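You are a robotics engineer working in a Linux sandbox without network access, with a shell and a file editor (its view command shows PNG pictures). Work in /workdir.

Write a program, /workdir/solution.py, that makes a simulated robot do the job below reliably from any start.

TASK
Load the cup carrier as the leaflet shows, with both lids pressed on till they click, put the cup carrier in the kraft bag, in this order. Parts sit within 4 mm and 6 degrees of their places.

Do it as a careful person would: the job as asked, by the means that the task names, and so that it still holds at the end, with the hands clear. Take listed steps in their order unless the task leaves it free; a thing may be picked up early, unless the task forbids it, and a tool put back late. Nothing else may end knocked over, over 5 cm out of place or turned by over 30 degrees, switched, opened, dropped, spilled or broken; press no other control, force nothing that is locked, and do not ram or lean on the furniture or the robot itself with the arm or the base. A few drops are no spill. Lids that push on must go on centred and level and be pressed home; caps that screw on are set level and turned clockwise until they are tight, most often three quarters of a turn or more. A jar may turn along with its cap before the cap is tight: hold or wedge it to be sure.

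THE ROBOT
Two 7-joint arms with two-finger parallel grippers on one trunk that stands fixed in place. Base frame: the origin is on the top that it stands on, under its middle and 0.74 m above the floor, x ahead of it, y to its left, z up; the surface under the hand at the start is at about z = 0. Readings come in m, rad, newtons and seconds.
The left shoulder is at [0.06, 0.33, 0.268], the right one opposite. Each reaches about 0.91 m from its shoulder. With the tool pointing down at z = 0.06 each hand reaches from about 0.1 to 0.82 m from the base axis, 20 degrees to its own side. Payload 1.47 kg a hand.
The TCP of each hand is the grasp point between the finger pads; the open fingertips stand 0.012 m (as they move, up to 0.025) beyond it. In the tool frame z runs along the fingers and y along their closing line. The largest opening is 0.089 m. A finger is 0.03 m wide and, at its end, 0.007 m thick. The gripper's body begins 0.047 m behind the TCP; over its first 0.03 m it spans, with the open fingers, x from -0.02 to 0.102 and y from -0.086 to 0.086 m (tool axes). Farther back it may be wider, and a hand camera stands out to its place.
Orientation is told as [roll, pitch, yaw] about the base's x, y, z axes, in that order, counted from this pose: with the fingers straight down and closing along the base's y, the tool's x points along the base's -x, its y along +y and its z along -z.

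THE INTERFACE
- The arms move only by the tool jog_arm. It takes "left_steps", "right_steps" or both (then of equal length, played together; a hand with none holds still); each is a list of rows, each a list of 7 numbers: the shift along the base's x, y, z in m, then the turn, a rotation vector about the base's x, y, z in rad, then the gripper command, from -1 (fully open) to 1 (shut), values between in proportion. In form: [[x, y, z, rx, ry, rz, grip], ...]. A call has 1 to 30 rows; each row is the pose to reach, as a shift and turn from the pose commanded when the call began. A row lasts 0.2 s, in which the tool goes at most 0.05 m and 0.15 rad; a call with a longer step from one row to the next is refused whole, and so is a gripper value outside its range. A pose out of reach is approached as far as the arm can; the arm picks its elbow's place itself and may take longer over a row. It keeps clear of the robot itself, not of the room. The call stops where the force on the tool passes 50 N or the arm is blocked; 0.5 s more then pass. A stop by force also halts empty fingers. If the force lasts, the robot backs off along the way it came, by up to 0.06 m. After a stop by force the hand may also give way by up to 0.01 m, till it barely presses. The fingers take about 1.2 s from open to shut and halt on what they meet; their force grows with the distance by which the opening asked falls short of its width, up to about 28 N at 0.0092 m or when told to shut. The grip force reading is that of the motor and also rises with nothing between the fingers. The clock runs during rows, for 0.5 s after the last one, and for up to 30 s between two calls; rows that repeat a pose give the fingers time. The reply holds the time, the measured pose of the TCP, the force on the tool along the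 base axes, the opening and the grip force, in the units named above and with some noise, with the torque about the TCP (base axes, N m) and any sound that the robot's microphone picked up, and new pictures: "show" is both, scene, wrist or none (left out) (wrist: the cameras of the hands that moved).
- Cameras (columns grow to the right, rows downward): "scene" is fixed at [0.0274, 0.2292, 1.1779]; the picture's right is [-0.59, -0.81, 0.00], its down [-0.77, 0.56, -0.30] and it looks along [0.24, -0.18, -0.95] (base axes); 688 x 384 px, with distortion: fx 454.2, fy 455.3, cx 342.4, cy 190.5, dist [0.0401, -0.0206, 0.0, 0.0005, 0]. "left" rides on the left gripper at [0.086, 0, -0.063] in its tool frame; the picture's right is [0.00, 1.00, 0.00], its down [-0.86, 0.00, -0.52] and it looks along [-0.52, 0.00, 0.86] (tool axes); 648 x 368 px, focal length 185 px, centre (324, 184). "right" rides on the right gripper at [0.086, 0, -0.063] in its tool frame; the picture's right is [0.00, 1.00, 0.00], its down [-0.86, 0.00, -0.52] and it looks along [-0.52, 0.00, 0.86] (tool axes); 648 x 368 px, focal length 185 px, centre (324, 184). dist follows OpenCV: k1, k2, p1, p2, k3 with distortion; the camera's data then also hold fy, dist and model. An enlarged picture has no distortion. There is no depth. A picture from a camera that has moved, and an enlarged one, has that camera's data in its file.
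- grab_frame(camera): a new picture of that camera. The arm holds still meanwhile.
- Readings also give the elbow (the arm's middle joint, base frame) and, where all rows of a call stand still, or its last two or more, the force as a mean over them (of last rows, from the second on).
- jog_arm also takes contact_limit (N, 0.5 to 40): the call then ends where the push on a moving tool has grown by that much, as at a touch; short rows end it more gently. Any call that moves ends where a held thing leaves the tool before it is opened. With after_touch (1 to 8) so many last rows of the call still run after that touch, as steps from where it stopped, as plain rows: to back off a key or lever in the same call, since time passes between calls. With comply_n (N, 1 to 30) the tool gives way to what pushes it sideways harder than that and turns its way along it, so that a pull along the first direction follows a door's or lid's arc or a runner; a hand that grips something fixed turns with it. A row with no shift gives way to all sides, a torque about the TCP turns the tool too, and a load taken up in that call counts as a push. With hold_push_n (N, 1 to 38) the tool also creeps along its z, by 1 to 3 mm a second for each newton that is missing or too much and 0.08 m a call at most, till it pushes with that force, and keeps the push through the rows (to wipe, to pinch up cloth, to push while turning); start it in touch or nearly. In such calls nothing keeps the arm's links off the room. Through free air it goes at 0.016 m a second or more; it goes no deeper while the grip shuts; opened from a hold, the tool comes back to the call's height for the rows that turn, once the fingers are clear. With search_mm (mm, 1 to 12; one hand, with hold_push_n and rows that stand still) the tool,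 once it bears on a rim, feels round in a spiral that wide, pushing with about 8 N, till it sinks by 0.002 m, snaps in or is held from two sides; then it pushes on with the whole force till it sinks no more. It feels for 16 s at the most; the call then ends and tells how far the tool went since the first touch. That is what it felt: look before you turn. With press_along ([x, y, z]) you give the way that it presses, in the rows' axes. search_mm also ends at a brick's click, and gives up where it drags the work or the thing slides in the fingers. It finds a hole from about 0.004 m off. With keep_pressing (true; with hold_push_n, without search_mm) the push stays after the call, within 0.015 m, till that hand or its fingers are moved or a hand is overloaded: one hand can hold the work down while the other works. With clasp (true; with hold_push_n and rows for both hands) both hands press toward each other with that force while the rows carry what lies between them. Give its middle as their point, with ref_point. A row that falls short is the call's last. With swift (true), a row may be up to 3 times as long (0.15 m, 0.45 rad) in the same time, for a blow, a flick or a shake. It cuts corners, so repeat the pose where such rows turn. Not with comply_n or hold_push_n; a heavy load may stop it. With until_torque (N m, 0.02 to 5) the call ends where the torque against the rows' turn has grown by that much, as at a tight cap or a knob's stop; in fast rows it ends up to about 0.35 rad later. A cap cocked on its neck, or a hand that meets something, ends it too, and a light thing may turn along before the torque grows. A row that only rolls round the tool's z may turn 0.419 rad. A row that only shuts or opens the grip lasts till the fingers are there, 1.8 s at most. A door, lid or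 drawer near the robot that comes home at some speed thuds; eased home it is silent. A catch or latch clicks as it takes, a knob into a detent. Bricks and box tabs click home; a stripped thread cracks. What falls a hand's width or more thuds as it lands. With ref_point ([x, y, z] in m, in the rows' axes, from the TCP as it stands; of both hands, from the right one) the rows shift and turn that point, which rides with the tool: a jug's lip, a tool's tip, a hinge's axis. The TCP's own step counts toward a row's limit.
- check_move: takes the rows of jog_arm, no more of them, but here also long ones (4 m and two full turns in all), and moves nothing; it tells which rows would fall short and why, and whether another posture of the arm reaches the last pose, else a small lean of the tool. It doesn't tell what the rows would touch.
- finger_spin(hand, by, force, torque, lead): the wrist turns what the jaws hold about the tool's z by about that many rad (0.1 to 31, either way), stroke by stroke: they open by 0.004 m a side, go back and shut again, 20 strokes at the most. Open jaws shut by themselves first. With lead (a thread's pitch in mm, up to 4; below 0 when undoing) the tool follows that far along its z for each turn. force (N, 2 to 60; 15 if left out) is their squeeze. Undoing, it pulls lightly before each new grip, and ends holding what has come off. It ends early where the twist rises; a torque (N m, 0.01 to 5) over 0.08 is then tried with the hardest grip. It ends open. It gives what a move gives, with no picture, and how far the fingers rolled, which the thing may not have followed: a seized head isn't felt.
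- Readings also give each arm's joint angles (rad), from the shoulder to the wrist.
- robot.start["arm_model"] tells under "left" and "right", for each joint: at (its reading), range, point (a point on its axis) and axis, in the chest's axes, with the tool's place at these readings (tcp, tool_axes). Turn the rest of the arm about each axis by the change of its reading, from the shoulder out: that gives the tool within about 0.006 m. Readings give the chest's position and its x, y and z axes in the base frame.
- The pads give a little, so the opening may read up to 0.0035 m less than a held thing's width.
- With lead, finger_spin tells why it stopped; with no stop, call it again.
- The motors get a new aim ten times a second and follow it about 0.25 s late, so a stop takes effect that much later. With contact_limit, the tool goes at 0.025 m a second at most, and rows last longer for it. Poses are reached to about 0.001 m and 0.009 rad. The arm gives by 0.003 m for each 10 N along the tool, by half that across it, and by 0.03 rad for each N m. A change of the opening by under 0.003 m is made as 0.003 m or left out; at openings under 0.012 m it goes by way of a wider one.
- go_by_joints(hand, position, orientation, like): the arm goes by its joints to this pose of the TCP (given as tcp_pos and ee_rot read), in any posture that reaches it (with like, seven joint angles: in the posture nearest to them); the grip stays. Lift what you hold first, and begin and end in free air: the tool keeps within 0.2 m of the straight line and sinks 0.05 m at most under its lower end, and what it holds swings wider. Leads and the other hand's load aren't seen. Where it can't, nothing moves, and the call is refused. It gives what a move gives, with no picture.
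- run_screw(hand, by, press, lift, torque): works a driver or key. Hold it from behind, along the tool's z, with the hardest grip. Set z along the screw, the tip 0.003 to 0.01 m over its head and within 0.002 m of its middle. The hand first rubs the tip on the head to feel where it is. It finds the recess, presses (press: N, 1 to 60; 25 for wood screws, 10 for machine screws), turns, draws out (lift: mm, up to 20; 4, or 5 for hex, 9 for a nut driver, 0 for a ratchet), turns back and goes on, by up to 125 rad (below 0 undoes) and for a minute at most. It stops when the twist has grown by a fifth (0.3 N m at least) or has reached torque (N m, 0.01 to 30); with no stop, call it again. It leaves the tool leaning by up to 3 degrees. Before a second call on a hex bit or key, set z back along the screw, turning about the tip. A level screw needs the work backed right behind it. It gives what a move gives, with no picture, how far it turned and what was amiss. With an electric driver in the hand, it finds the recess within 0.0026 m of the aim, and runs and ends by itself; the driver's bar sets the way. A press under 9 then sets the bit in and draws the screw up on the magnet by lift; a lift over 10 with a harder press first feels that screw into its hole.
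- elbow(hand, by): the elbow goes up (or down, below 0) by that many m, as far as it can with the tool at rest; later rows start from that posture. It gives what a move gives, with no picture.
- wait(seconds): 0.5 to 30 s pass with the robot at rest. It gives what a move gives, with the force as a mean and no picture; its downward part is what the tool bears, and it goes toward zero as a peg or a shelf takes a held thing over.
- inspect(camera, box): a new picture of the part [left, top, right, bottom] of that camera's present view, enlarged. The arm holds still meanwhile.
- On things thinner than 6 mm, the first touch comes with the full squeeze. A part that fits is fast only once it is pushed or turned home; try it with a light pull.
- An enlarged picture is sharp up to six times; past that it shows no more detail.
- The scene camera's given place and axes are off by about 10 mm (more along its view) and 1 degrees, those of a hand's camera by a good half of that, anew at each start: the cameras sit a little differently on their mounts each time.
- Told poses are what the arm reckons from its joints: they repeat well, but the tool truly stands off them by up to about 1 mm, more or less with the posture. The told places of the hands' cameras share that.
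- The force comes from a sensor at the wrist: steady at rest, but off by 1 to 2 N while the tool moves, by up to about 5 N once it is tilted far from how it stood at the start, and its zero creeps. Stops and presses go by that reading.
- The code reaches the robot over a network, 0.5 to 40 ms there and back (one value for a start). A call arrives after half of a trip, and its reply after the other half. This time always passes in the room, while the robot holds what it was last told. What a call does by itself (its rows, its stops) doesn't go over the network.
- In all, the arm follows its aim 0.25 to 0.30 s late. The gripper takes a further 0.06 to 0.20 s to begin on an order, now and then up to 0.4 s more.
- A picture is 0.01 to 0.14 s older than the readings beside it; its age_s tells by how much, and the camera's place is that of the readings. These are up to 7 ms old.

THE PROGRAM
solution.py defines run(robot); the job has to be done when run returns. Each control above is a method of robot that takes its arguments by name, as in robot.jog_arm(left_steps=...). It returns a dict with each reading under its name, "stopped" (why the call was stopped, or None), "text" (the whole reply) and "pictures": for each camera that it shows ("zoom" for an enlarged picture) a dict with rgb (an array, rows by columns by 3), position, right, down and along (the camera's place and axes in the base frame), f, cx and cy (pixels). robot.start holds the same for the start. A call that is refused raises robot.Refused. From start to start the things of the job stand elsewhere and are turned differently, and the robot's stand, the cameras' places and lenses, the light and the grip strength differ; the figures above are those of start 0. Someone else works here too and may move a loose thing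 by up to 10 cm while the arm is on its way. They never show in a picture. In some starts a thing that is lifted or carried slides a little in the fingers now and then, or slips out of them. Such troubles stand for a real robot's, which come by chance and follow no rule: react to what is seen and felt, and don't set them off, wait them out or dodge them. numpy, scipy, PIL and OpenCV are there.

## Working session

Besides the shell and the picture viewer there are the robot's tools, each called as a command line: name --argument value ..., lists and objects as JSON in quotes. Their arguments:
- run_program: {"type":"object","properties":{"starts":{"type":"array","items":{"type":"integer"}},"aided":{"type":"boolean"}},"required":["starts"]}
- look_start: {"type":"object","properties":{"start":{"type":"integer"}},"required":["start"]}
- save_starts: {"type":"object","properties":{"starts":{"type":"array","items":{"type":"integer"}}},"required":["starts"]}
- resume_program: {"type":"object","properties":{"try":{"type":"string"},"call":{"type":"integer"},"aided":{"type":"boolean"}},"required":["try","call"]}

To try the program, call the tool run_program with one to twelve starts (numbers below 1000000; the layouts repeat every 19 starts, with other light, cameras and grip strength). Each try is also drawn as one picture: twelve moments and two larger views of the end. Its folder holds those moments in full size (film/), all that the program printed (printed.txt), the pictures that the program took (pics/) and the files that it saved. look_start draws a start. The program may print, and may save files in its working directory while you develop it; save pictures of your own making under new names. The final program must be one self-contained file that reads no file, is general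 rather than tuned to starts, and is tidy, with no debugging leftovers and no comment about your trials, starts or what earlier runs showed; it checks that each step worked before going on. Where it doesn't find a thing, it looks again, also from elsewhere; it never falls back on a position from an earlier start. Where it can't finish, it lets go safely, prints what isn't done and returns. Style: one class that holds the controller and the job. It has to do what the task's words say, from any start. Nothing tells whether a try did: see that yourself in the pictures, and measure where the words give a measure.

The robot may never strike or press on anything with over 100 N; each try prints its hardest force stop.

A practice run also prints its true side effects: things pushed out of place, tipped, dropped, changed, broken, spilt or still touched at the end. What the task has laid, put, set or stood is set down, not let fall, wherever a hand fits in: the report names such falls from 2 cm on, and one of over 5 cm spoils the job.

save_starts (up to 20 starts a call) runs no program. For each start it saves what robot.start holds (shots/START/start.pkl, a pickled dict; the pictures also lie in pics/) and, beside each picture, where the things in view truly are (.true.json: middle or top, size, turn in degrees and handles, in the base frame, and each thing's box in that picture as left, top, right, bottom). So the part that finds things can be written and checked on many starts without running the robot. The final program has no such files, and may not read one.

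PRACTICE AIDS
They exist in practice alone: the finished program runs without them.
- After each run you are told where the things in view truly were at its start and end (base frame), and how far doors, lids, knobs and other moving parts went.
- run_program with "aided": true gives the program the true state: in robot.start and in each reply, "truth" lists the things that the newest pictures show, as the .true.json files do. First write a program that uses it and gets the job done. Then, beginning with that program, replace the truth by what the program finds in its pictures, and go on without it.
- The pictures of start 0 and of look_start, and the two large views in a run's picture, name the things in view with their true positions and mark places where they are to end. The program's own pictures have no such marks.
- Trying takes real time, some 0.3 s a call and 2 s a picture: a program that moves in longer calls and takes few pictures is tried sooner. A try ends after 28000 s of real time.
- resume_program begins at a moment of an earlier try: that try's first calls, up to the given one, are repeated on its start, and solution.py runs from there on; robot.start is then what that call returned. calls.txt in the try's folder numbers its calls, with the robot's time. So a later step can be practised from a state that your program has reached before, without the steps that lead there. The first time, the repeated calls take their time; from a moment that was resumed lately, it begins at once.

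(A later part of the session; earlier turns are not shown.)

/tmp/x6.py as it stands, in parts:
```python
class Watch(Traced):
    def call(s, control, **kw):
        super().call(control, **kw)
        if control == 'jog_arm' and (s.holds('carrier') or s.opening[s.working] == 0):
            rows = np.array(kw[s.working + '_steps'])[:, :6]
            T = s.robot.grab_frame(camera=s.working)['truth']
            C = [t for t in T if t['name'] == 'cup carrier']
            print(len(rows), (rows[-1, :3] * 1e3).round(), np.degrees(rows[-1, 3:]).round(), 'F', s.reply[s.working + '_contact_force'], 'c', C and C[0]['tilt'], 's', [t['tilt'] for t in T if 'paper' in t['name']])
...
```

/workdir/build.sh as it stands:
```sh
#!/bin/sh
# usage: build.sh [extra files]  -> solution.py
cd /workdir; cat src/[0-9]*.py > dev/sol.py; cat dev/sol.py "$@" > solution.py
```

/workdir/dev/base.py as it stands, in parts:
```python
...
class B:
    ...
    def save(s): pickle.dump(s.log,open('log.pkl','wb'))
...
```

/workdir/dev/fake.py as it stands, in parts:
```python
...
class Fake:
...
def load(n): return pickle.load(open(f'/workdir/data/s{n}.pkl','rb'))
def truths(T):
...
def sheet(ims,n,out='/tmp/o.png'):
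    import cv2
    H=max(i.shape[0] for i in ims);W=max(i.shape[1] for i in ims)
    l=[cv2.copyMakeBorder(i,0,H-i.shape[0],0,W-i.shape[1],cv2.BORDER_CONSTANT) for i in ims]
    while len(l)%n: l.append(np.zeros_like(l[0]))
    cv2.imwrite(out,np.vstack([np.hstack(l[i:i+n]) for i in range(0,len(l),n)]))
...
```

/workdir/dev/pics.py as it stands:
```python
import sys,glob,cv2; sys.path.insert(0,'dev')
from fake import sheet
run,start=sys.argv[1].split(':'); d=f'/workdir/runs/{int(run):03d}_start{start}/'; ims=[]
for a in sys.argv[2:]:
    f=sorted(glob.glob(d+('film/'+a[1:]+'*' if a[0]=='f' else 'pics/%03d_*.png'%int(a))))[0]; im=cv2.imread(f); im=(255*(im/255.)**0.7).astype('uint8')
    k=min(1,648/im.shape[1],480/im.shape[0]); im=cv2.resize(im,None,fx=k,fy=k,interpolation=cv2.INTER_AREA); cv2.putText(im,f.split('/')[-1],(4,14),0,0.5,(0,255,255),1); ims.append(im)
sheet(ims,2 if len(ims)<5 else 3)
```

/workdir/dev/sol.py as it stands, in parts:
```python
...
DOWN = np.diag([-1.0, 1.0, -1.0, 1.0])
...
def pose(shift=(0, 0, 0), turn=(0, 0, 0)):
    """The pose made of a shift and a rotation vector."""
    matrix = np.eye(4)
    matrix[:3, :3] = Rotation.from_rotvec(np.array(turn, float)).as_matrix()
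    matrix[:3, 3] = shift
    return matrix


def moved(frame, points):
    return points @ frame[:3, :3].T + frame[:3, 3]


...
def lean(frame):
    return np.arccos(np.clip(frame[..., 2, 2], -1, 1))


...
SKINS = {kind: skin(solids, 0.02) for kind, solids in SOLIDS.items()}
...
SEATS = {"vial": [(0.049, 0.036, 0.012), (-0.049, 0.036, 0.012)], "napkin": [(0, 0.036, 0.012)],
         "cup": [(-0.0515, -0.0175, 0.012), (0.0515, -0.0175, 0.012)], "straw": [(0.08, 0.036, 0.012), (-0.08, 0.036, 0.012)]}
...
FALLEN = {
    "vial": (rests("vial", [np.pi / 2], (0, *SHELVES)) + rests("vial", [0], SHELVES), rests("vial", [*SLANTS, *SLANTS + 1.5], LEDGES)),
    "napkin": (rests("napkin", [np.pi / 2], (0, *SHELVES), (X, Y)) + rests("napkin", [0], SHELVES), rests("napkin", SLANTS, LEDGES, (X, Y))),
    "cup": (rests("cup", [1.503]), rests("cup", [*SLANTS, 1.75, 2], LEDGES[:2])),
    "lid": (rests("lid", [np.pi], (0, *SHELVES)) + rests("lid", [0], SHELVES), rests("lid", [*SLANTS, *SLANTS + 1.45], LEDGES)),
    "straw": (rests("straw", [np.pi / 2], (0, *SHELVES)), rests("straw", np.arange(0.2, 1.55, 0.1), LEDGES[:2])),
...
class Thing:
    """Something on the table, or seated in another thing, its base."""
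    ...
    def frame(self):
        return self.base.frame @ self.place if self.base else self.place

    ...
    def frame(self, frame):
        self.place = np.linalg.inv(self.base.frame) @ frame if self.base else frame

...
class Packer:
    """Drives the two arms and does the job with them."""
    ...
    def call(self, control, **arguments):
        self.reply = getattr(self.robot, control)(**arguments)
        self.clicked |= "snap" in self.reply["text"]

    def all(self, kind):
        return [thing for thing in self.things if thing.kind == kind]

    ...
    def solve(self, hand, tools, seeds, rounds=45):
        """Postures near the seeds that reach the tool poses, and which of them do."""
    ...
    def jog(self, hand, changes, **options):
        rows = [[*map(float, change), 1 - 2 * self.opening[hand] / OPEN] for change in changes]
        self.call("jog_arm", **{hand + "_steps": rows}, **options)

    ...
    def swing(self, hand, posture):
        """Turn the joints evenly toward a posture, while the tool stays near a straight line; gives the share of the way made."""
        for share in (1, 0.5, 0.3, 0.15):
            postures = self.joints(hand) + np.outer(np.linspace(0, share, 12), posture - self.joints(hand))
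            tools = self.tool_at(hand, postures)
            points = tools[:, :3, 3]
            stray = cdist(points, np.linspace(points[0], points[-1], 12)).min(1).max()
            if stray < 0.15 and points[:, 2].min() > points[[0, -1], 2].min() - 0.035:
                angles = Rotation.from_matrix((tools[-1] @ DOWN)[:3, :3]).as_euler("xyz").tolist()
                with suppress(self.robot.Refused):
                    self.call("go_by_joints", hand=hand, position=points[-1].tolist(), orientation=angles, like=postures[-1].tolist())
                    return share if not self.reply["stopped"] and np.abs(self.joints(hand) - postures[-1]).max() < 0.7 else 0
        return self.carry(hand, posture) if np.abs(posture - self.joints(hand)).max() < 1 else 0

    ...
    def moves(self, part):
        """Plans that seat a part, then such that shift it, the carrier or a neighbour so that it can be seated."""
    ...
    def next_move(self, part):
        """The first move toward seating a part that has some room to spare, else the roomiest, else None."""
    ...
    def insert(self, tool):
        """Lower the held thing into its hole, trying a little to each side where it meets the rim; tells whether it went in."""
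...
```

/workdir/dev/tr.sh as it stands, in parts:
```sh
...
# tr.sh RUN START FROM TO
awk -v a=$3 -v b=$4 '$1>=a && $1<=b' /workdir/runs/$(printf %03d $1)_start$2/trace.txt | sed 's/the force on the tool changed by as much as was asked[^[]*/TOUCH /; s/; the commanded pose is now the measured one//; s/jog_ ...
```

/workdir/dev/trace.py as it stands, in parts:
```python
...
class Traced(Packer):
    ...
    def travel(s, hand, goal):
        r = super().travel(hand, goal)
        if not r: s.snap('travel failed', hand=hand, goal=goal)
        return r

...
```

View /tmp/o1.png

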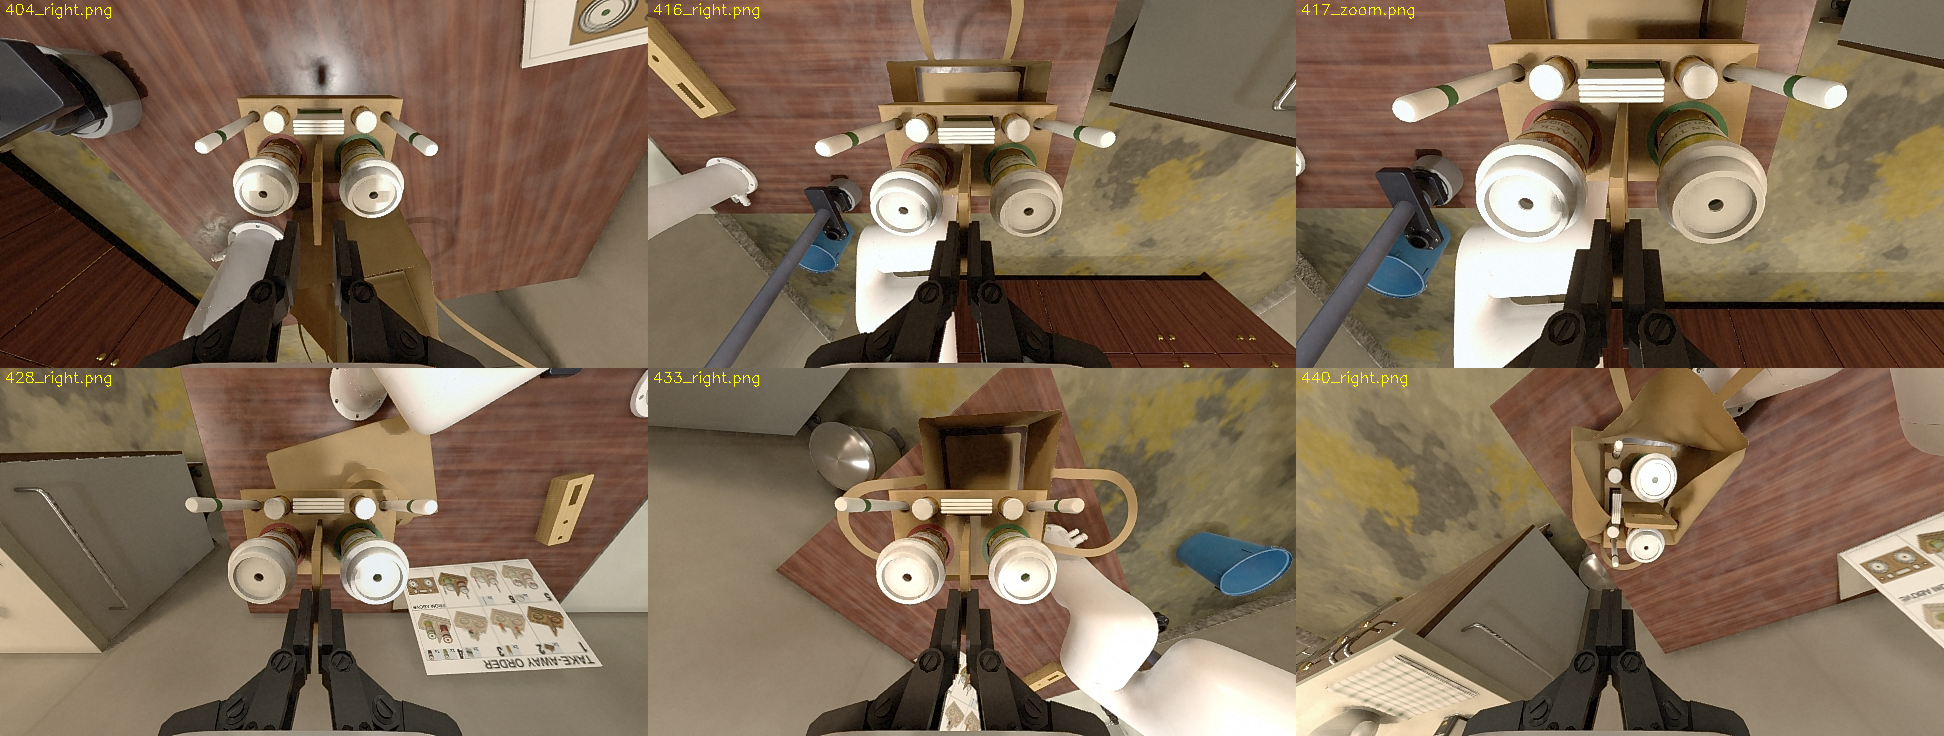

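View /tmp/o.png

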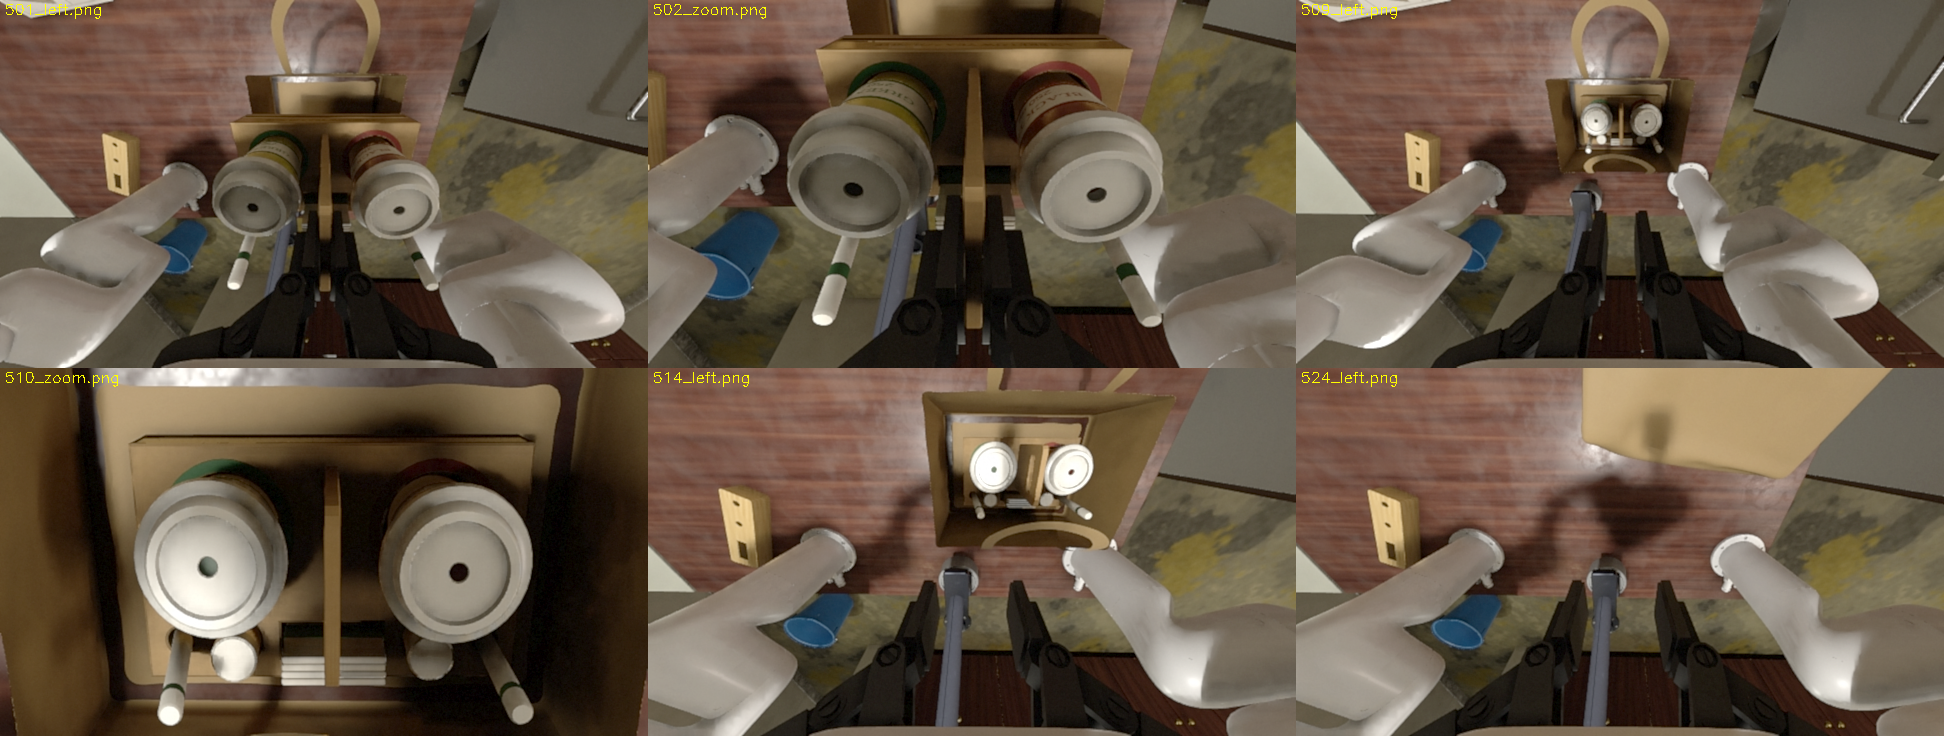

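```bash
cd /workdir; for f in runs/04[4589]_*/trace.txt runs/050_*/trace.txt; do awk -v f=$f '/PUT carrier bag/{bag=1} /fit#.*(multi|zoom) straw/{last=$0} /STRAIGHTEN False/{print f, bag?"BAG":"out", $1, $(NF-1), substr(last, index(last,"q "))}' $f; done | sed 's#runs/##; s#/trace.txt##'; echo; grep -h -A14 "PUT carrier bag" runs/04[4589]_*/trace.txt runs/050_*/trace.txt | grep -E "TOUCH|touch|changed by|NOT IN" | sed 's/the force on the tool changed by as much as was asked[^[]*/TOUCH /; s/jog_arm stopped in//' | cut -c1-130 | awk '{print $3,$4, $(NF-7),$(NF-6),$(NF-5),$(NF-4),$(NF-3),$(NF-2),$(NF-1)}' | head -70
```

```text
044_start58 BAG 457 5 q 0.83 err [-0.9  0.3  0.9] tilt 5.1/5
044_start58 BAG 467 10 q 0.80 err [-0.   0.   1.1] tilt 4.9/5
044_start58 BAG 482 10 q 0.79 err [-0.  -1.   0.6] tilt 5.2/6
044_start58 BAG 487 5 q 0.80 err [0.5 0.7 0.7] tilt 3.2/4
044_start58 BAG 497 10 q 0.72 err [-0.5  0.1  1.1] tilt 4.3/4
044_start60 BAG 479 10 q 0.51 err [-3.6 -2.6  0.6] tilt 2.7/5
044_start60 BAG 484 5 q 0.34 err [-2.4 -2.5  0.3] tilt 1.8/1
044_start60 BAG 494 5 q 0.80 err [-0.3 -1.5  1.4] tilt 5.2/5
044_start60 BAG 504 10 q 0.59 err [-0.8 -0.2  1.5] tilt 5.4/5
044_start61 BAG 457 10 q 0.63 err [0.3 0.1 0.9] tilt 5.2/6
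044_start61 BAG 472 10 q 0.81 err [ 1.3 -0.3  1.2] tilt 3.7/4
044_start61 BAG 482 10 q 0.78 err [0.6 1.1 1.2] tilt 3.4/3
044_start62 BAG 469 5 q 0.38 err [ 1.1  1.  -0. ] tilt 5.6/5
044_start62 BAG 479 10 q 0.43 err [ 1.2  1.  -0. ] tilt 5.5/5
044_start62 BAG 494 10 q 0.66 err [ 0.8  2.2 -0.3] tilt 4.5/4
044_start64 BAG 492 10 q 0.87 err [-0.5  0.   0.4] tilt 5.6/6
044_start64 BAG 507 10 q 0.79 err [-0.9  0.   0.4] tilt 5.0/5
044_start64 BAG 512 5 q 0.79 err [-0.9 -0.4  0.4] tilt 4.7/4
044_start64 BAG 522 10 q 0.91 err [-1.  -0.3  0.5] tilt 4.2/4
044_start69 BAG 502 10 q 0.69 err [-0.2 -0.6  0.7] tilt 5.6/5
044_start70 BAG 504 5 q 0.71 err [0.4 1.2 1.9] tilt 5.8/5
044_start70 BAG 514 10 q 0.83 err [0.6 0.8 1.8] tilt 5.7/5
044_start70 BAG 524 5 q 0.79 err [0.1 2.2 1.3] tilt 4.1/4
044_start70 BAG 534 10 q 0.84 err [-0.   2.4  1.4] tilt 4.5/4
045_start66 BAG 499 10 q 0.71 err [-1.1  1.1  0.4] tilt 5.4/5
045_start66 BAG 504 5 q 0.74 err [-0.5  1.6  0.5] tilt 4.8/4
045_start66 BAG 514 10 q 0.80 err [0.8 1.8 0.5] tilt 4.5/4
045_start67 BAG 498 5 q 0.25 err [0.1 0.4 0.8] tilt 0.6/0
045_start68 BAG 471 10 q 0.87 err [-0.6  1.1  0.9] tilt 5.5/5
045_start71 BAG 432 5 q 0.31 err [-4.9  7.7  0.4] tilt 5.4/6
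045_start71 BAG 442 10 q 0.81 err [ 1.2 -0.7  0.6] tilt 5.8/6
045_start71 BAG 452 10 q 0.76 err [0.4 0.7 0.5] tilt 4.7/5
045_start73 BAG 415 5 q 0.35 err [0.  0.1 1.2] tilt 0.2/0
045_start74 BAG 463 5 q 0.21 err [0.1 0.6 1. ] tilt 0.7/0
045_start74 BAG 478 10 q 0.81 err [-0.5  0.4  1.5] tilt 4.4/4
045_start75 BAG 499 5 q 0.28 err [-0.4  1.2  1.2] tilt 0.7/0
045_start75 BAG 514 10 q 0.70 err [-0.5 -0.4  0.8] tilt 4.2/4
045_start75 BAG 519 5 q 0.84 err [-0.3  0.4  0.8] tilt 2.8/4
045_start75 BAG 529 10 q 0.84 err [0.3 0.4 0.9] tilt 3.6/4
045_start79 BAG 446 5 q 0.30 err [ 0.4 -0.1  0.6] tilt 0.9/0
045_start89 BAG 493 10 q 0.71 err [-0.2 -0.   0.9] tilt 5.4/5
048_start78 out 459 10 q 0.68 err [ 0.9 -0.5 -0.3] tilt 3.5/4
048_start78 BAG 510 10 q 0.81 err [ 1.5 -0.6  0.8] tilt 4.3/4
048_start78 BAG 520 5 q 0.21 err [3.8 1.4 1.2] tilt 2.9/0
048_start80 BAG 484 10 q 0.83 err [ 0.  -0.1  0.7] tilt 5.3/5
048_start80 BAG 494 10 q 0.85 err [ 0.5 -0.3  0.7] tilt 3.8/4
048_start90 out 434 10 q 0.85 err [ 0.2 -0.9 -0.3] tilt 3.9/4
049_start95 BAG 475 10 q 0.68 err [0.1 0.4 0.2] tilt 4.5/4
049_start96 BAG 444 5 q 0.86 err [-0.2  0.8  1.5] tilt 3.3/4
049_start96 BAG 454 10 q 0.88 err [-0.3  1.5  1.6] tilt 3.9/4
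049_start97 BAG 460 5 q 0.91 err [-0.   0.4  1.1] tilt 4.6/4
049_start97 BAG 470 10 q 0.91 err [0.9 0.2 1.3] tilt 4.7/4
049_start97 BAG 475 5 q 0.81 err [1.  1.  1.7] tilt 5.2/5
049_start97 BAG 485 10 q 0.82 err [ 0.9 -0.4  1.7] tilt 5.0/5
050_start103 BAG 546 5 q 0.66 err [0.3 0.9 0.9] tilt 4.6/4
050_start103 BAG 556 10 q 0.64 err [0.1 0.8 0.8] tilt 4.5/4
050_start103 BAG 566 10 q 0.56 err [-0.1  0.7  0.5] tilt 3.4/3
050_start103 BAG 571 5 q 0.60 err [-0.   0.1 -0.6] tilt 3.2/3
050_start103 BAG 581 10 q 0.69 err [ 0.2  0.3 -0.5] tilt 3.5/3
050_start104 BAG 472 10 q 0.85 err [1.9 0.9 0.9] tilt 4.3/4
050_start109 BAG 399 10 q 0.86 err [-1.1  0.4  1.2] tilt 5.3/5

row 30 [ 248.9 -510.5 178.8] [-0.3, 0.5, -5.9]
row 30 [ 270.4 -109.1 178.4] [0.9, 0.1, -5.7]
row 30 [ 269.5 -111.1 179.8] [-0.2, 0.3, -5.1]
row 30 [ 479.1 -314.4 179.3] [0.5, 0.2, -4.9]
row 30 267. -408.9 181. ] [0.4, -0.1, -5.1]
row 30 [ 251.4 -314.5 178.6] [0.5, -0.3, -6.1]
row 30 [ 279.6 -210.9 180.1] [-0.3, 0.4, -5.1]
row 30 242.9 -512.1 181. ] [0.1, 0.4, -5.6]
row 30 241. -210.3 179. ] [0.3, 0.1, -6.2]
row 30 265.6 -460.8 181. ] [-0.6, 0.4, -6.0]
row 30 266.3 -409.5 181. ] [0.4, -0.1, -5.6]
row 30 [ 266. -409.5 178.8] [0.4, -0.2, -6.2]
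row 30 [ 240.8 -209.8 178.8] [1.1, 0.1, -4.9]
row 30 [ 242.9 -409.9 178.9] [0.4, 0.0, -5.3]
row 30 [ 243.9 -209.1 178.6] [0.6, -0.4, -5.9]
row 30 [ 270. -109.6 178.7] [0.1, 0.5, -5.8]
row 30 [ 278.7 -509.6 179.4] [0.2, 0.2, -5.6]
row 30 [ 268.2 -509.8 191.3] [0.4, 0.5, -5.1]
row 30 270. -108.8 193. ] [0.2, 0.5, -5.3]
row 30 [ 279.7 -509.8 179.5] [0.2, 0.4, -5.0]
row 30 241.7 -209.7 179. ] [-0.5, 0.0, -5.8]
row 30 [ 242.1 -412.5 178.8] [0.0, 0.1, -5.4]
row 30 [ 268.8 -509.4 179.7] [0.6, -0.1, -5.5]
row 30 [ 268.7 -110.3 180.2] [0.4, -0.1, -4.6]
row 30 [ 473.3 -321.9 178.7] [0.3, -0.5, -5.1]
row 30 [ 240.7 -409.9 178.8] [0.5, 0.1, -5.0]
row 30 [ 252.3 -312.3 178.8] [-0.1, -0.2, -5.6]
row 29 279. -211.3 180. ] [0.5, 0.0, -6.4]
row 29 [ 267.8 -460.3 180.2] [0.2, 0.4, -5.0]
row 29 [ 265.9 -411. 180.2] [0.2, 0.5, -6.1]
row 27 [ 267. -410.5 186.4] [0.3, 0.0, -5.9]
NOT IN NOT IN [ 254.6 -412.4 171.1] lean
row 29 254.9 -411.9 186. ] [0.0, -0.2, -6.1]
row 30 [ 241.6 -210.5 178.6] [0.6, -0.1, -5.0]
row 30 [ 242. -409.6 178.8] [0.0, 0.2, -6.2]
row 30 [ 252. -312.7 178.8] [-0.5, -0.4, -5.2]
row 29 [ 278.2 -211.4 180.2] [0.2, -0.6, -5.0]
row 30 [ 242.6 -209.6 177.8] [0.0, 0.5, -5.0]
row 30 [ 268.2 -109.8 178.7] [0.4, -0.5, -5.1]
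row 30 [ 282. -509.2 179.1] [-0.1, 0.2, -5.7]
row 30 [ 269. -510.2 179.5] [0.0, -0.9, -4.8]
row 30 [ 239.6 -409.4 191.2] [-0.2, -0.1, -5.1]
row 30 [ 265.6 -510.5 179.2] [0.1, -0.6, -5.2]
row 30 [ 265.3 -110.2 179.1] [0.4, 0.2, -5.2]
row 30 [ 269.8 -109.9 178.4] [0.9, -0.8, -5.2]
row 30 480.5 -311.3 179. ] [-0.2, 0.2, -5.2]
row 30 [ 241.3 -410.4 178.9] [-0.3, 0.2, -5.1]
row 18 [ 265.4 -460.3 246.1] [-0.7, -0.5, -5.9]
NOT IN NOT IN [ 254. -460.7 67.7] lean
row 30 [ 256.1 -459.7 184.9] [-0.8, 0.2, -4.5]
row 28 [ 266.4 -410. 187.8] [-0.1, 0.1, -6.5]
NOT IN NOT IN [ 255.3 -410.5 6.5] lean
row 30 [ 253.3 -410.7 187.3] [-0.2, 0.2, -5.9]
row 30 [ 265.4 -410.7 180.1] [-0.1, 1.1, -4.4]
row 30 [ 242.6 -210. 178.7] [0.1, -0.2, -4.9]
row 29 [ 284.1 -508.2 184.7] [0.0, 0.0, -5.4]
row 30 240.7 -209.1 179. ] [1.0, -0.2, -5.2]
row 30 [ 266.3 -111.7 179.5] [0.1, 0.1, -4.9]
row 30 267.1 -511.6 179. ] [-0.3, 0.3, -5.7]
```

```bash
cd /workdir; awk '$2>150' runs/051_start117/calls.txt | sed 's/jog_arm/J/; s/go_by_joints/G/; s/grab_frame/F/; s/inspect/I/; s/wait/W/; s/ s / /' | tr '\n' ';' | cut -c1-4200; echo;  ls runs/051_start117/pics/*.png | tr '\n' ' ' | sed 's#runs/051_start117/pics/##g; s/.png//g' | cut -c400-2500; cat dev/resume.py /tmp/x6.py
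```

```text
106 151.9 J;107 154.8 G;108 155.8 W;109 155.9 F;110 155.9 I;111 155.9 I;112 158.1 J;113 158.8 J;114 161.6 J;115 162.9 J;116 164.7 J;117 165.7 W;118 165.7 F;119 165.7 I;120 170.3 J;121 173.0 G;122 174.0 W;123 174.0 F;124 174.0 I;125 176.2 J;126 177.2 W;127 177.2 F;128 177.2 I;129 179.6 J;130 181.1 J;131 183.7 J;132 184.8 G;133 187.9 G;134 188.9 W;135 188.9 F;136 188.9 I;137 191.3 G;138 192.3 W;139 192.3 F;140 192.3 I;141 194.3 G;142 195.3 W;143 195.3 F;144 195.3 I;145 197.6 G;146 198.6 W;147 198.6 F;148 198.6 I;149 200.6 G;150 201.6 W;151 201.6 F;152 201.6 I;153 227.8 J;154 231.9 G;155 232.9 W;156 232.9 F;157 232.9 I;158 235.1 J;159 236.1 W;160 236.1 F;161 236.1 I;162 238.3 J;163 239.8 J;164 242.4 J;165 245.1 G;166 246.1 W;167 246.1 F;168 246.1 I;169 248.3 J;170 250.4 J;171 251.8 J;172 253.7 J;173 254.7 W;174 254.7 F;175 254.8 I;176 285.9 J;177 289.6 G;178 290.6 W;179 290.6 F;180 290.6 I;181 292.8 J;182 293.8 W;183 293.8 F;184 293.8 I;185 296.2 J;186 297.8 J;187 300.3 J;188 301.1 G;189 302.1 W;190 302.1 F;191 302.1 I;192 304.4 J;193 306.6 J;194 307.8 J;195 309.7 J;196 310.7 W;197 310.7 F;198 310.8 I;199 341.9 J;200 342.8 G;201 343.8 W;202 343.8 F;203 343.8 I;204 346.0 J;205 347.0 W;206 347.0 F;207 347.0 I;208 349.4 J;209 350.9 J;210 353.5 J;211 354.3 G;212 355.3 W;213 355.3 F;214 355.3 I;215 357.6 J;216 359.9 J;217 361.2 J;218 363.1 J;219 364.1 W;220 364.1 F;221 364.2 I;222 395.6 J;223 396.3 G;224 397.3 W;225 397.4 F;226 397.4 I;227 399.6 J;228 400.6 W;229 400.6 F;230 400.6 I;231 403.0 J;232 404.5 J;233 407.1 J;234 407.8 G;235 408.8 W;236 408.8 F;237 408.9 I;238 411.1 J;239 413.4 J;240 414.7 J;241 416.8 J;242 417.8 W;243 417.8 F;244 417.9 I;245 449.0 J;246 449.8 G;247 450.8 W;248 450.8 F;249 450.9 I;250 453.0 J;251 454.0 W;252 454.0 F;253 454.1 I;254 456.4 J;255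 458.0 J;256 460.5 J;257 461.3 G;258 462.3 W;259 462.3 F;260 462.3 I;261 464.8 J;262 467.1 J;263 468.4 J;264 470.3 J;265 471.3 W;266 471.3 F;267 471.4 I;268 502.5 J;269 503.4 G;270 504.4 W;271 504.4 F;272 504.4 I;273 506.6 J;274 507.6 W;275 507.6 F;276 507.6 I;277 509.8 J;278 511.3 J;279 513.9 J;280 514.7 G;281 515.7 W;282 515.7 F;283 515.7 I;284 518.0 J;285 520.2 J;286 521.3 J;287 523.2 J;288 524.2 W;289 524.3 F;290 524.3 I;291 555.4 J;292 556.2 G;293 557.3 W;294 557.3 F;295 557.3 I;296 559.5 J;297 560.5 W;298 560.5 F;299 560.5 I;300 562.9 J;301 564.4 J;302 567.0 J;303 567.8 G;304 568.8 W;305 568.8 F;306 568.8 I;307 571.3 J;308 573.5 J;309 574.9 J;310 576.8 J;311 577.8 W;312 577.8 F;313 577.9 I;314 609.0 J;315 609.8 G;316 610.8 W;317 610.8 F;318 610.9 I;319 613.0 J;320 614.0 W;321 614.0 F;322 614.1 I;323 616.5 J;324 618.0 J;325 620.5 J;326 621.3 G;327 622.3 W;328 622.3 F;329 622.4 I;330 624.9 J;331 627.0 J;332 628.4 J;333 630.3 J;334 631.3 W;335 631.3 F;336 631.4 I;337 662.5 J;338 663.3 G;339 664.3 W;340 664.3 F;341 664.4 I;342 666.5 J;343 667.5 W;344 667.5 F;345 667.6 I;346 669.7 J;347 671.3 J;348 673.8 J;349 674.6 G;350 675.6 W;351 675.6 F;352 675.6 I;353 677.9 J;354 680.1 J;355 681.5 J;356 683.4 J;357 684.4 W;358 684.4 F;359 684.5 I;360 715.6 J;361 716.5 G;362 717.5 W;363 717.5 F;364 717.5 I;365 719.7 J;366 720.7 W;367 720.7 F;368 720.7 I;369 722.9 J;370 724.4 J;371 727.0 J;372 727.7 G;373 728.8 W;374 728.8 F;375 728.8 I;376 731.2 J;377 733.5 J;378 735.0 J;379 737.0 J;380 738.0 W;381 738.0 F;382 738.0 I;383 769.2 J;384 770.0 G;385 771.0 W;386 771.0 F;387 771.1 I;388 773.2 J;389 774.2 W;390 774.2 F;391 774.3 I;392 776.6 J;393 778.6 J;394 781.1 J;395 781.9 G;396 782.9 W;397 782.9 F;398 782.9 I;399 785.2 J;400 787.4 J;401 788.8 J;402 790.7 J;403 791.7 W;404 791.7 F;405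 791.8 I;406 822.9 J;407 823.7 G;408 824.7 W;409 824.7 F;410 824.8 I;411 826.9 J;412 827.9 W;413 827.9 F;414 828.0 I;415 830.3 J;416 831.9 J;417 834.4 J;418 835.2 G;419 836.2 W;420 836.2 F;421 836.2 I;422 838.5 J;423 840.7 J;424 842.1 J;425 844.0 J;426 845.0 W;427 845.0 F;428 845.1 I;429 876.2 J;430 877.0 G;431 878.0 W;432 878.0 F;433 878.1 I;434 880.3 J;435 881.3 W;436 881.3 F;437 881.3 I;438 883.5 J;439 885.0 J;440 886.8 J;441 887.8 J;442 889.8 G;443 890.8 W;444 890.8 F;445 890.9 I;446 892.9 G;447 893.9 W;448 893.9 F;449 893.9 I;450 896.1 G;451 897.1 W;452 897.1 F;453 897.2 I;454 899.1 G;455 900.1 W;

146_zoom 149_left 150_zoom 158_left 159_zoom 162_left 163_zoom 167_left 168_zoom 171_left 172_zoom 175_left 176_zoom 181_left 182_zoom 185_left 186_zoom 193_left 194_zoom 201_left 202_zoom 207_left 208_zoom 211_left 212_zoom 219_left 220_zoom 226_left 227_zoom 232_left 233_zoom 236_left 237_zoom 243_left 244_zoom 251_left 252_zoom 257_left 258_zoom 261_left 262_zoom 268_left 269_zoom 276_left 277_zoom 282_left 283_zoom 286_left 287_zoom 293_left 294_zoom 300_left 301_zoom 306_left 307_zoom 310_left 311_zoom 317_left 318_zoom 324_left 325_zoom 330_left 331_zoom 334_left 335_zoom 341_left 342_zoom 348_left 349_zoom 354_left 355_zoom 358_left 359_zoom 365_left 366_zoom 372_left 373_zoom 378_left 379_zoom 382_left 383_zoom 389_left 390_zoom 396_left 397_zoom 402_left 403_zoom 406_left 407_zoom 413_left 414_zoom 420_left 421_zoom 426_left 427_zoom 430_left 431_zoom 437_left 438_zoom 444_left 445_zoom 450_left 451_zoom 454_left 455_zoom 461_left 462_zoom 468_left 469_zoom 474_left 475_zoom 478_left 479_zoom 486_left 487_zoom 490_left 491_zoom 494_left 495_zoom 498_left 499_zoom 502_left 503_zoom 


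def resumed(robot, run, start, i, cls=None):
    S = pickle.load(open(f'/workdir/runs/{run:03d}_start{start}/snaps.pkl', 'rb'))[i]
    class R:
        start, Refused = S['start'], robot.Refused
        def __getattr__(s, n): return getattr(robot, n)
    c = (cls or Traced)(R())
    c.things = [Thing(k, p, None, col) for k, p, b, col in S['things']]
    for t, (k, p, b, col) in zip(c.things, S['things']): t.base = None if b is None else c.things[b]
    c.reply, c.mounts, c.opening, c.working, c.hover = S['reply'], S['mounts'], S['opening'], S['working'], S['hover']
    c.ground = Delaunay(S['ground']); c.robot.n = S['call']; c.survey = lambda: None
    return c


class Watch(Traced):
    def call(s, control, **kw):
        super().call(control, **kw)
        if control == 'jog_arm' and (s.holds('carrier') or s.opening[s.working] == 0):
            rows = np.array(kw[s.working + '_steps'])[:, :6]
            T = s.robot.grab_frame(camera=s.working)['truth']
            C = [t for t in T if t['name'] == 'cup carrier']
            print(len(rows), (rows[-1, :3] * 1e3).round(), np.degrees(rows[-1, 3:]).round(), 'F', s.reply[s.working + '_contact_force'], 'c', C and C[0]['tilt'], 's', [t['tilt'] for t in T if 'paper' in t['name']])
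    def straighten(s, straw): return True
    def park(s, hand): return True if not s.undone() else super().park(hand)


def run(robot):
    import os
    run_, start, i = map(int, open('/tmp/which').read().split())
    c = resumed(robot, run_, start, i, Watch); finish(c, c.work)


def glide(self, hand, target, step, **options):
    start = self.tool(hand)
    change = np.r_[target[:3, 3] - start[:3, 3], turn_between(start, target)]
    count = int(min(max(np.linalg.norm(change[:3]) / step, np.linalg.norm(change[3:]) / 0.05), 29)) + 1
    shares = np.linspace(0, 1, count + 1)[1:]
    if self.holds('carrier'):
        shares = (1 - np.cos(np.linspace(0, np.pi, min(3 * count, 30) + 1)[1:])) / 2
    self.jog(hand, np.outer(shares, change), **options)
    return not self.reply["stopped"] and np.linalg.norm(self.tool(hand)[:3, 3] - target[:3, 3]) < 0.003
Packer.glide = glide
_rise = Packer.rise
def rise(self):
    if self.holds('carrier') and self.held.frame[2, 3] < 0.005:
        for _ in range(4):
            self.jog(self.working, np.outer(np.arange(1, 7) * 0.0005, [0, 0, 1, 0, 0, 0]))
    _rise(self)
Packer.rise = rise
```

```bash
cd /workdir; python3 dev/pics.py 51:117 207 219 226 243; cat > /tmp/t21.py <<'E'
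import sys,time; sys.path.insert(0,'dev')
from fake import *; from sol import *
c=Packer(Fake(3)); c.things=truths(load(3)['truth'])
c.ground = Delaunay(np.vstack([moved(thing.frame, SKINS[thing.kind])[:, :2] for thing in c.things if thing.kind != "leaflet"]))
a,b=c.all('vial'); car=c.all('carrier')[0]
a.base=car; a.place=pose(SEATS['vial'][0])
b.frame=pose((0.384,0.176,0),Z*np.radians(float(sys.argv[1])))@FALLEN['vial'][0][0]
for k in range(3):
    t0=time.time()
    for pl in c.moves(b): print('  ',pl and (pl.thing.kind,pl.hand,round(float(pl.margin),2),pl.seat.frame[:3,3],pl.seat.base and 1, 'lean %.0f'%np.degrees(lean(pl.seat.frame))),round(time.time()-t0))
    p=c.next_move(b); print(p.thing.kind,p.seat.base); 
    if p.seat.base: break
    p.thing.frame=p.place.tool@np.linalg.inv(p.way.tool)
E
cat > /tmp/x7.py <<'E'


def run(robot):
    S = pickle.load(open('/workdir/shots/0/start.pkl', 'rb'))
    class R:
        start, Refused = dict(S, **{k: v for k, v in robot.start.items()}), robot.Refused
        def __getattr__(s, n): return getattr(robot, n)
    c = Packer(R()); c.working = 'left'; c.opening['right'] = 0
    c.things = [Thing('bag', pose((0.259, -0.41, 0)))]
    tool = pose((0.25, -0.16, 0.33), X * -1.0) @ pose(turn=Z * np.pi / 2) @ DOWN
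    P, good = c.solve('left', tool, [[0.9, 0, 0, 1.6, 0, 1.6, r] for r in (-2, 0, 2)])
    print(good, c.travel('left', P[good][0]))
    def snap(tag):
        from PIL import Image
        Image.fromarray(robot.inspect(camera='left', box=[174, 0, 474, 280])['pictures']['zoom']['rgb']).save(tag + '.png')
    z0 = c.tool('right')[2, 3]
    for k in range(12):
        snap('s%02d' % k)
        c.jog('right', np.outer(np.arange(1, 4) * 0.005, [0, 0, -1, 0, 0, 0]))
        c.call('wait', seconds=0.5)
        print(np.array(c.reply['right_tcp_pos']) * 1e3, c.reply['right_contact_force'], c.reply['right_ft_torque'])
        if c.reply['right_tcp_pos'][2] < 0.183: break
E
./build.sh dev/trace.py /tmp/x7.py; python3 /tmp/t21.py 110
```

```text
   ('vial', 'left', 0.1, array([0.18 , 0.232, 0.012]), 1, 'lean 0') 7
   ('vial', 'left', 0.14, array([0.1, 0.5, 0. ]), None, 'lean 0') 21
   ('vial', 'left', 0.14, array([0.1, 0.5, 0. ]), None, 'lean 0') 28
   ('vial', 'left', 1.0, array([0.37 , 0.137, 0.011]), None, 'lean 90') 42
   ('carrier', 'left', 1.0, array([0.24, 0.22, 0.  ]), None, 'lean 0') 61
   ('cup', 'left', 0.12, array([0.4 , 0.42, 0.  ]), None, 'lean 0') 181
vial None
   ('vial', 'left', 0.39, array([0.18 , 0.232, 0.012]), 1, 'lean 0') 9
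   ('vial', 'left', 0.84, array([0.4 , 0.12, 0.  ]), None, 'lean 0') 22
   ('vial', 'left', 0.84, array([0.4 , 0.12, 0.  ]), None, 'lean 0') 25
   ('vial', 'left', 1.0, array([0.37 , 0.137, 0.011]), None, 'lean 90') 39
   ('carrier', 'left', 1.0, array([0.28, 0.2 , 0.  ]), None, 'lean 0') 49
   ('cup', 'left', 1.0, array([0.4 , 0.36, 0.  ]), None, 'lean 0') 60
vial <sol.Thing object at 0x7fbbae873620>
```

resume_program --try "051_start114" --call 377 --aided true

```text
start 114: the program ran to its end; ended at 574 s after 40 calls; force stops 1, the hardest at 50 N; side effects: carrier is still touched; order bag is still touched; picture: runs/052_start114/film.png
truly, at the start (base frame, m): cup carrier middle [0.266, -0.155, 0.089], turned -20.0 degrees; black tea cup middle [0.265, 0.016, 0.058], turned -67.0 degrees; syrup vial middle [0.437, 0.349, 0.035], turned 159.0 degrees; green tea cup middle [0.176, 0.115, 0.058], turned 2.0 degrees; syrup vial middle [0.171, 0.26, 0.035], turned -115.0 degrees; paper-wrapped straw middle [0.409, 0.272, 0.08], turned -74.0 degrees; paper-wrapped straw middle [0.361, 0.258, 0.08], turned -74.0 degrees; napkin bundle middle [0.289, 0.238, 0.05], turned -164.0 degrees; sip lid middle [0.406, 0.027, 0.01], turned -129.0 degrees; sip lid middle [0.007, 0.131, 0.01], turned -161.0 degrees; kraft bag middle [0.259, -0.41, 0.075]
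truly, at the end (base frame, m): cup carrier middle [0.258, -0.412, 0.089], turned -90.0 degrees; black tea cup middle [0.243, -0.36, 0.07], turned -1.0 degrees; syrup vial middle [0.296, -0.363, 0.047], turned -125.0 degrees; green tea cup middle [0.242, -0.465, 0.07], turned 4.0 degrees; syrup vial middle [0.295, -0.461, 0.047], turned -175.0 degrees; paper-wrapped straw middle [0.301, -0.332, 0.087], turned 75.0 degrees; paper-wrapped straw middle [0.3, -0.49, 0.087], turned 42.0 degrees; napkin bundle middle [0.297, -0.412, 0.057], turned -90.0 degrees; sip lid middle [0.242, -0.465, 0.132], turned 158.0 degrees; sip lid middle [0.243, -0.36, 0.132], turned 98.0 degrees; kraft bag middle [0.291, -0.41, 0.076]
[ True  True  True] True
[ 241.6 -410.2  349. ] [0.4, 0.3, -6.3] [-0.04, 0.1, 0.0]
[ 242.  -410.2  333.8] [0.6, 0.3, -6.5] [-0.03, 0.02, 0.01]
[ 241.9 -409.9  319.4] [0.5, 0.6, -6.6] [-0.08, 0.0, 0.01]
[ 241.5 -409.9  304.3] [0.5, 0.3, -6.3] [-0.04, 0.01, 0.01]
[ 241.8 -409.9  289.1] [0.3, 0.2, -6.2] [-0.03, -0.02, 0.01]
[ 242.3 -409.8  273.8] [0.9, 0.5, -6.6] [-0.05, 0.06, 0.0]
[ 242.  -410.4  259. ] [0.5, 0.6, -6.4] [-0.09, 0.01, 0.01]
[ 241.8 -410.2  244.4] [0.7, 0.3, -6.4] [-0.04, 0.04, 0.0]
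[ 241.9 -410.1  229.3] [0.0, 0.3, -6.5] [-0.04, -0.08, 0.01]
[ 242.1 -410.1  214.1] [0.3, 0.7, -6.4] [-0.08, -0.03, 0.01]
[ 243.1 -412.4  213.5] [0.3, 0.8, -6.5] [-0.11, 0.0, 0.01]
[ 242.9 -412.2  200.7] [-1.8, 0.2, 0.9] [-0.06, 0.04, 0.02]
```

View /tmp/o.png

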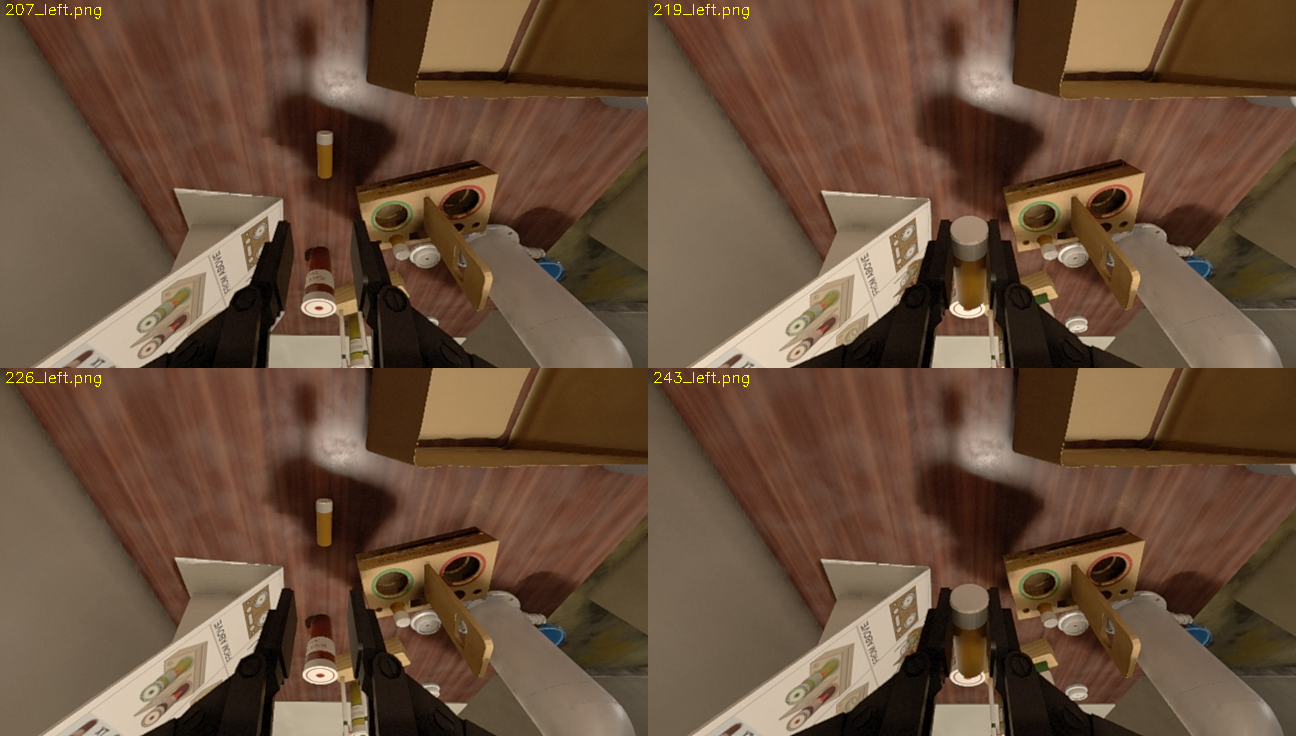

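```bash
cd /workdir; python3 - <<'E'
import sys,cv2,glob; sys.path.insert(0,'dev')
from fake import sheet
ims=[]
for k in (0,3,6,8,9,10,11):
    im=cv2.imread('runs/052_start114/s%02d.png'%k); im=(255*(im/255.)**0.6).astype('uint8'); im=cv2.resize(im,None,fx=450/im.shape[1],fy=450/im.shape[1],interpolation=cv2.INTER_AREA); cv2.putText(im,str(k),(4,14),0,0.5,(0,255,255),1); ims.append(im)
sheet(ims,4)
E
```

```text
(no output)
```

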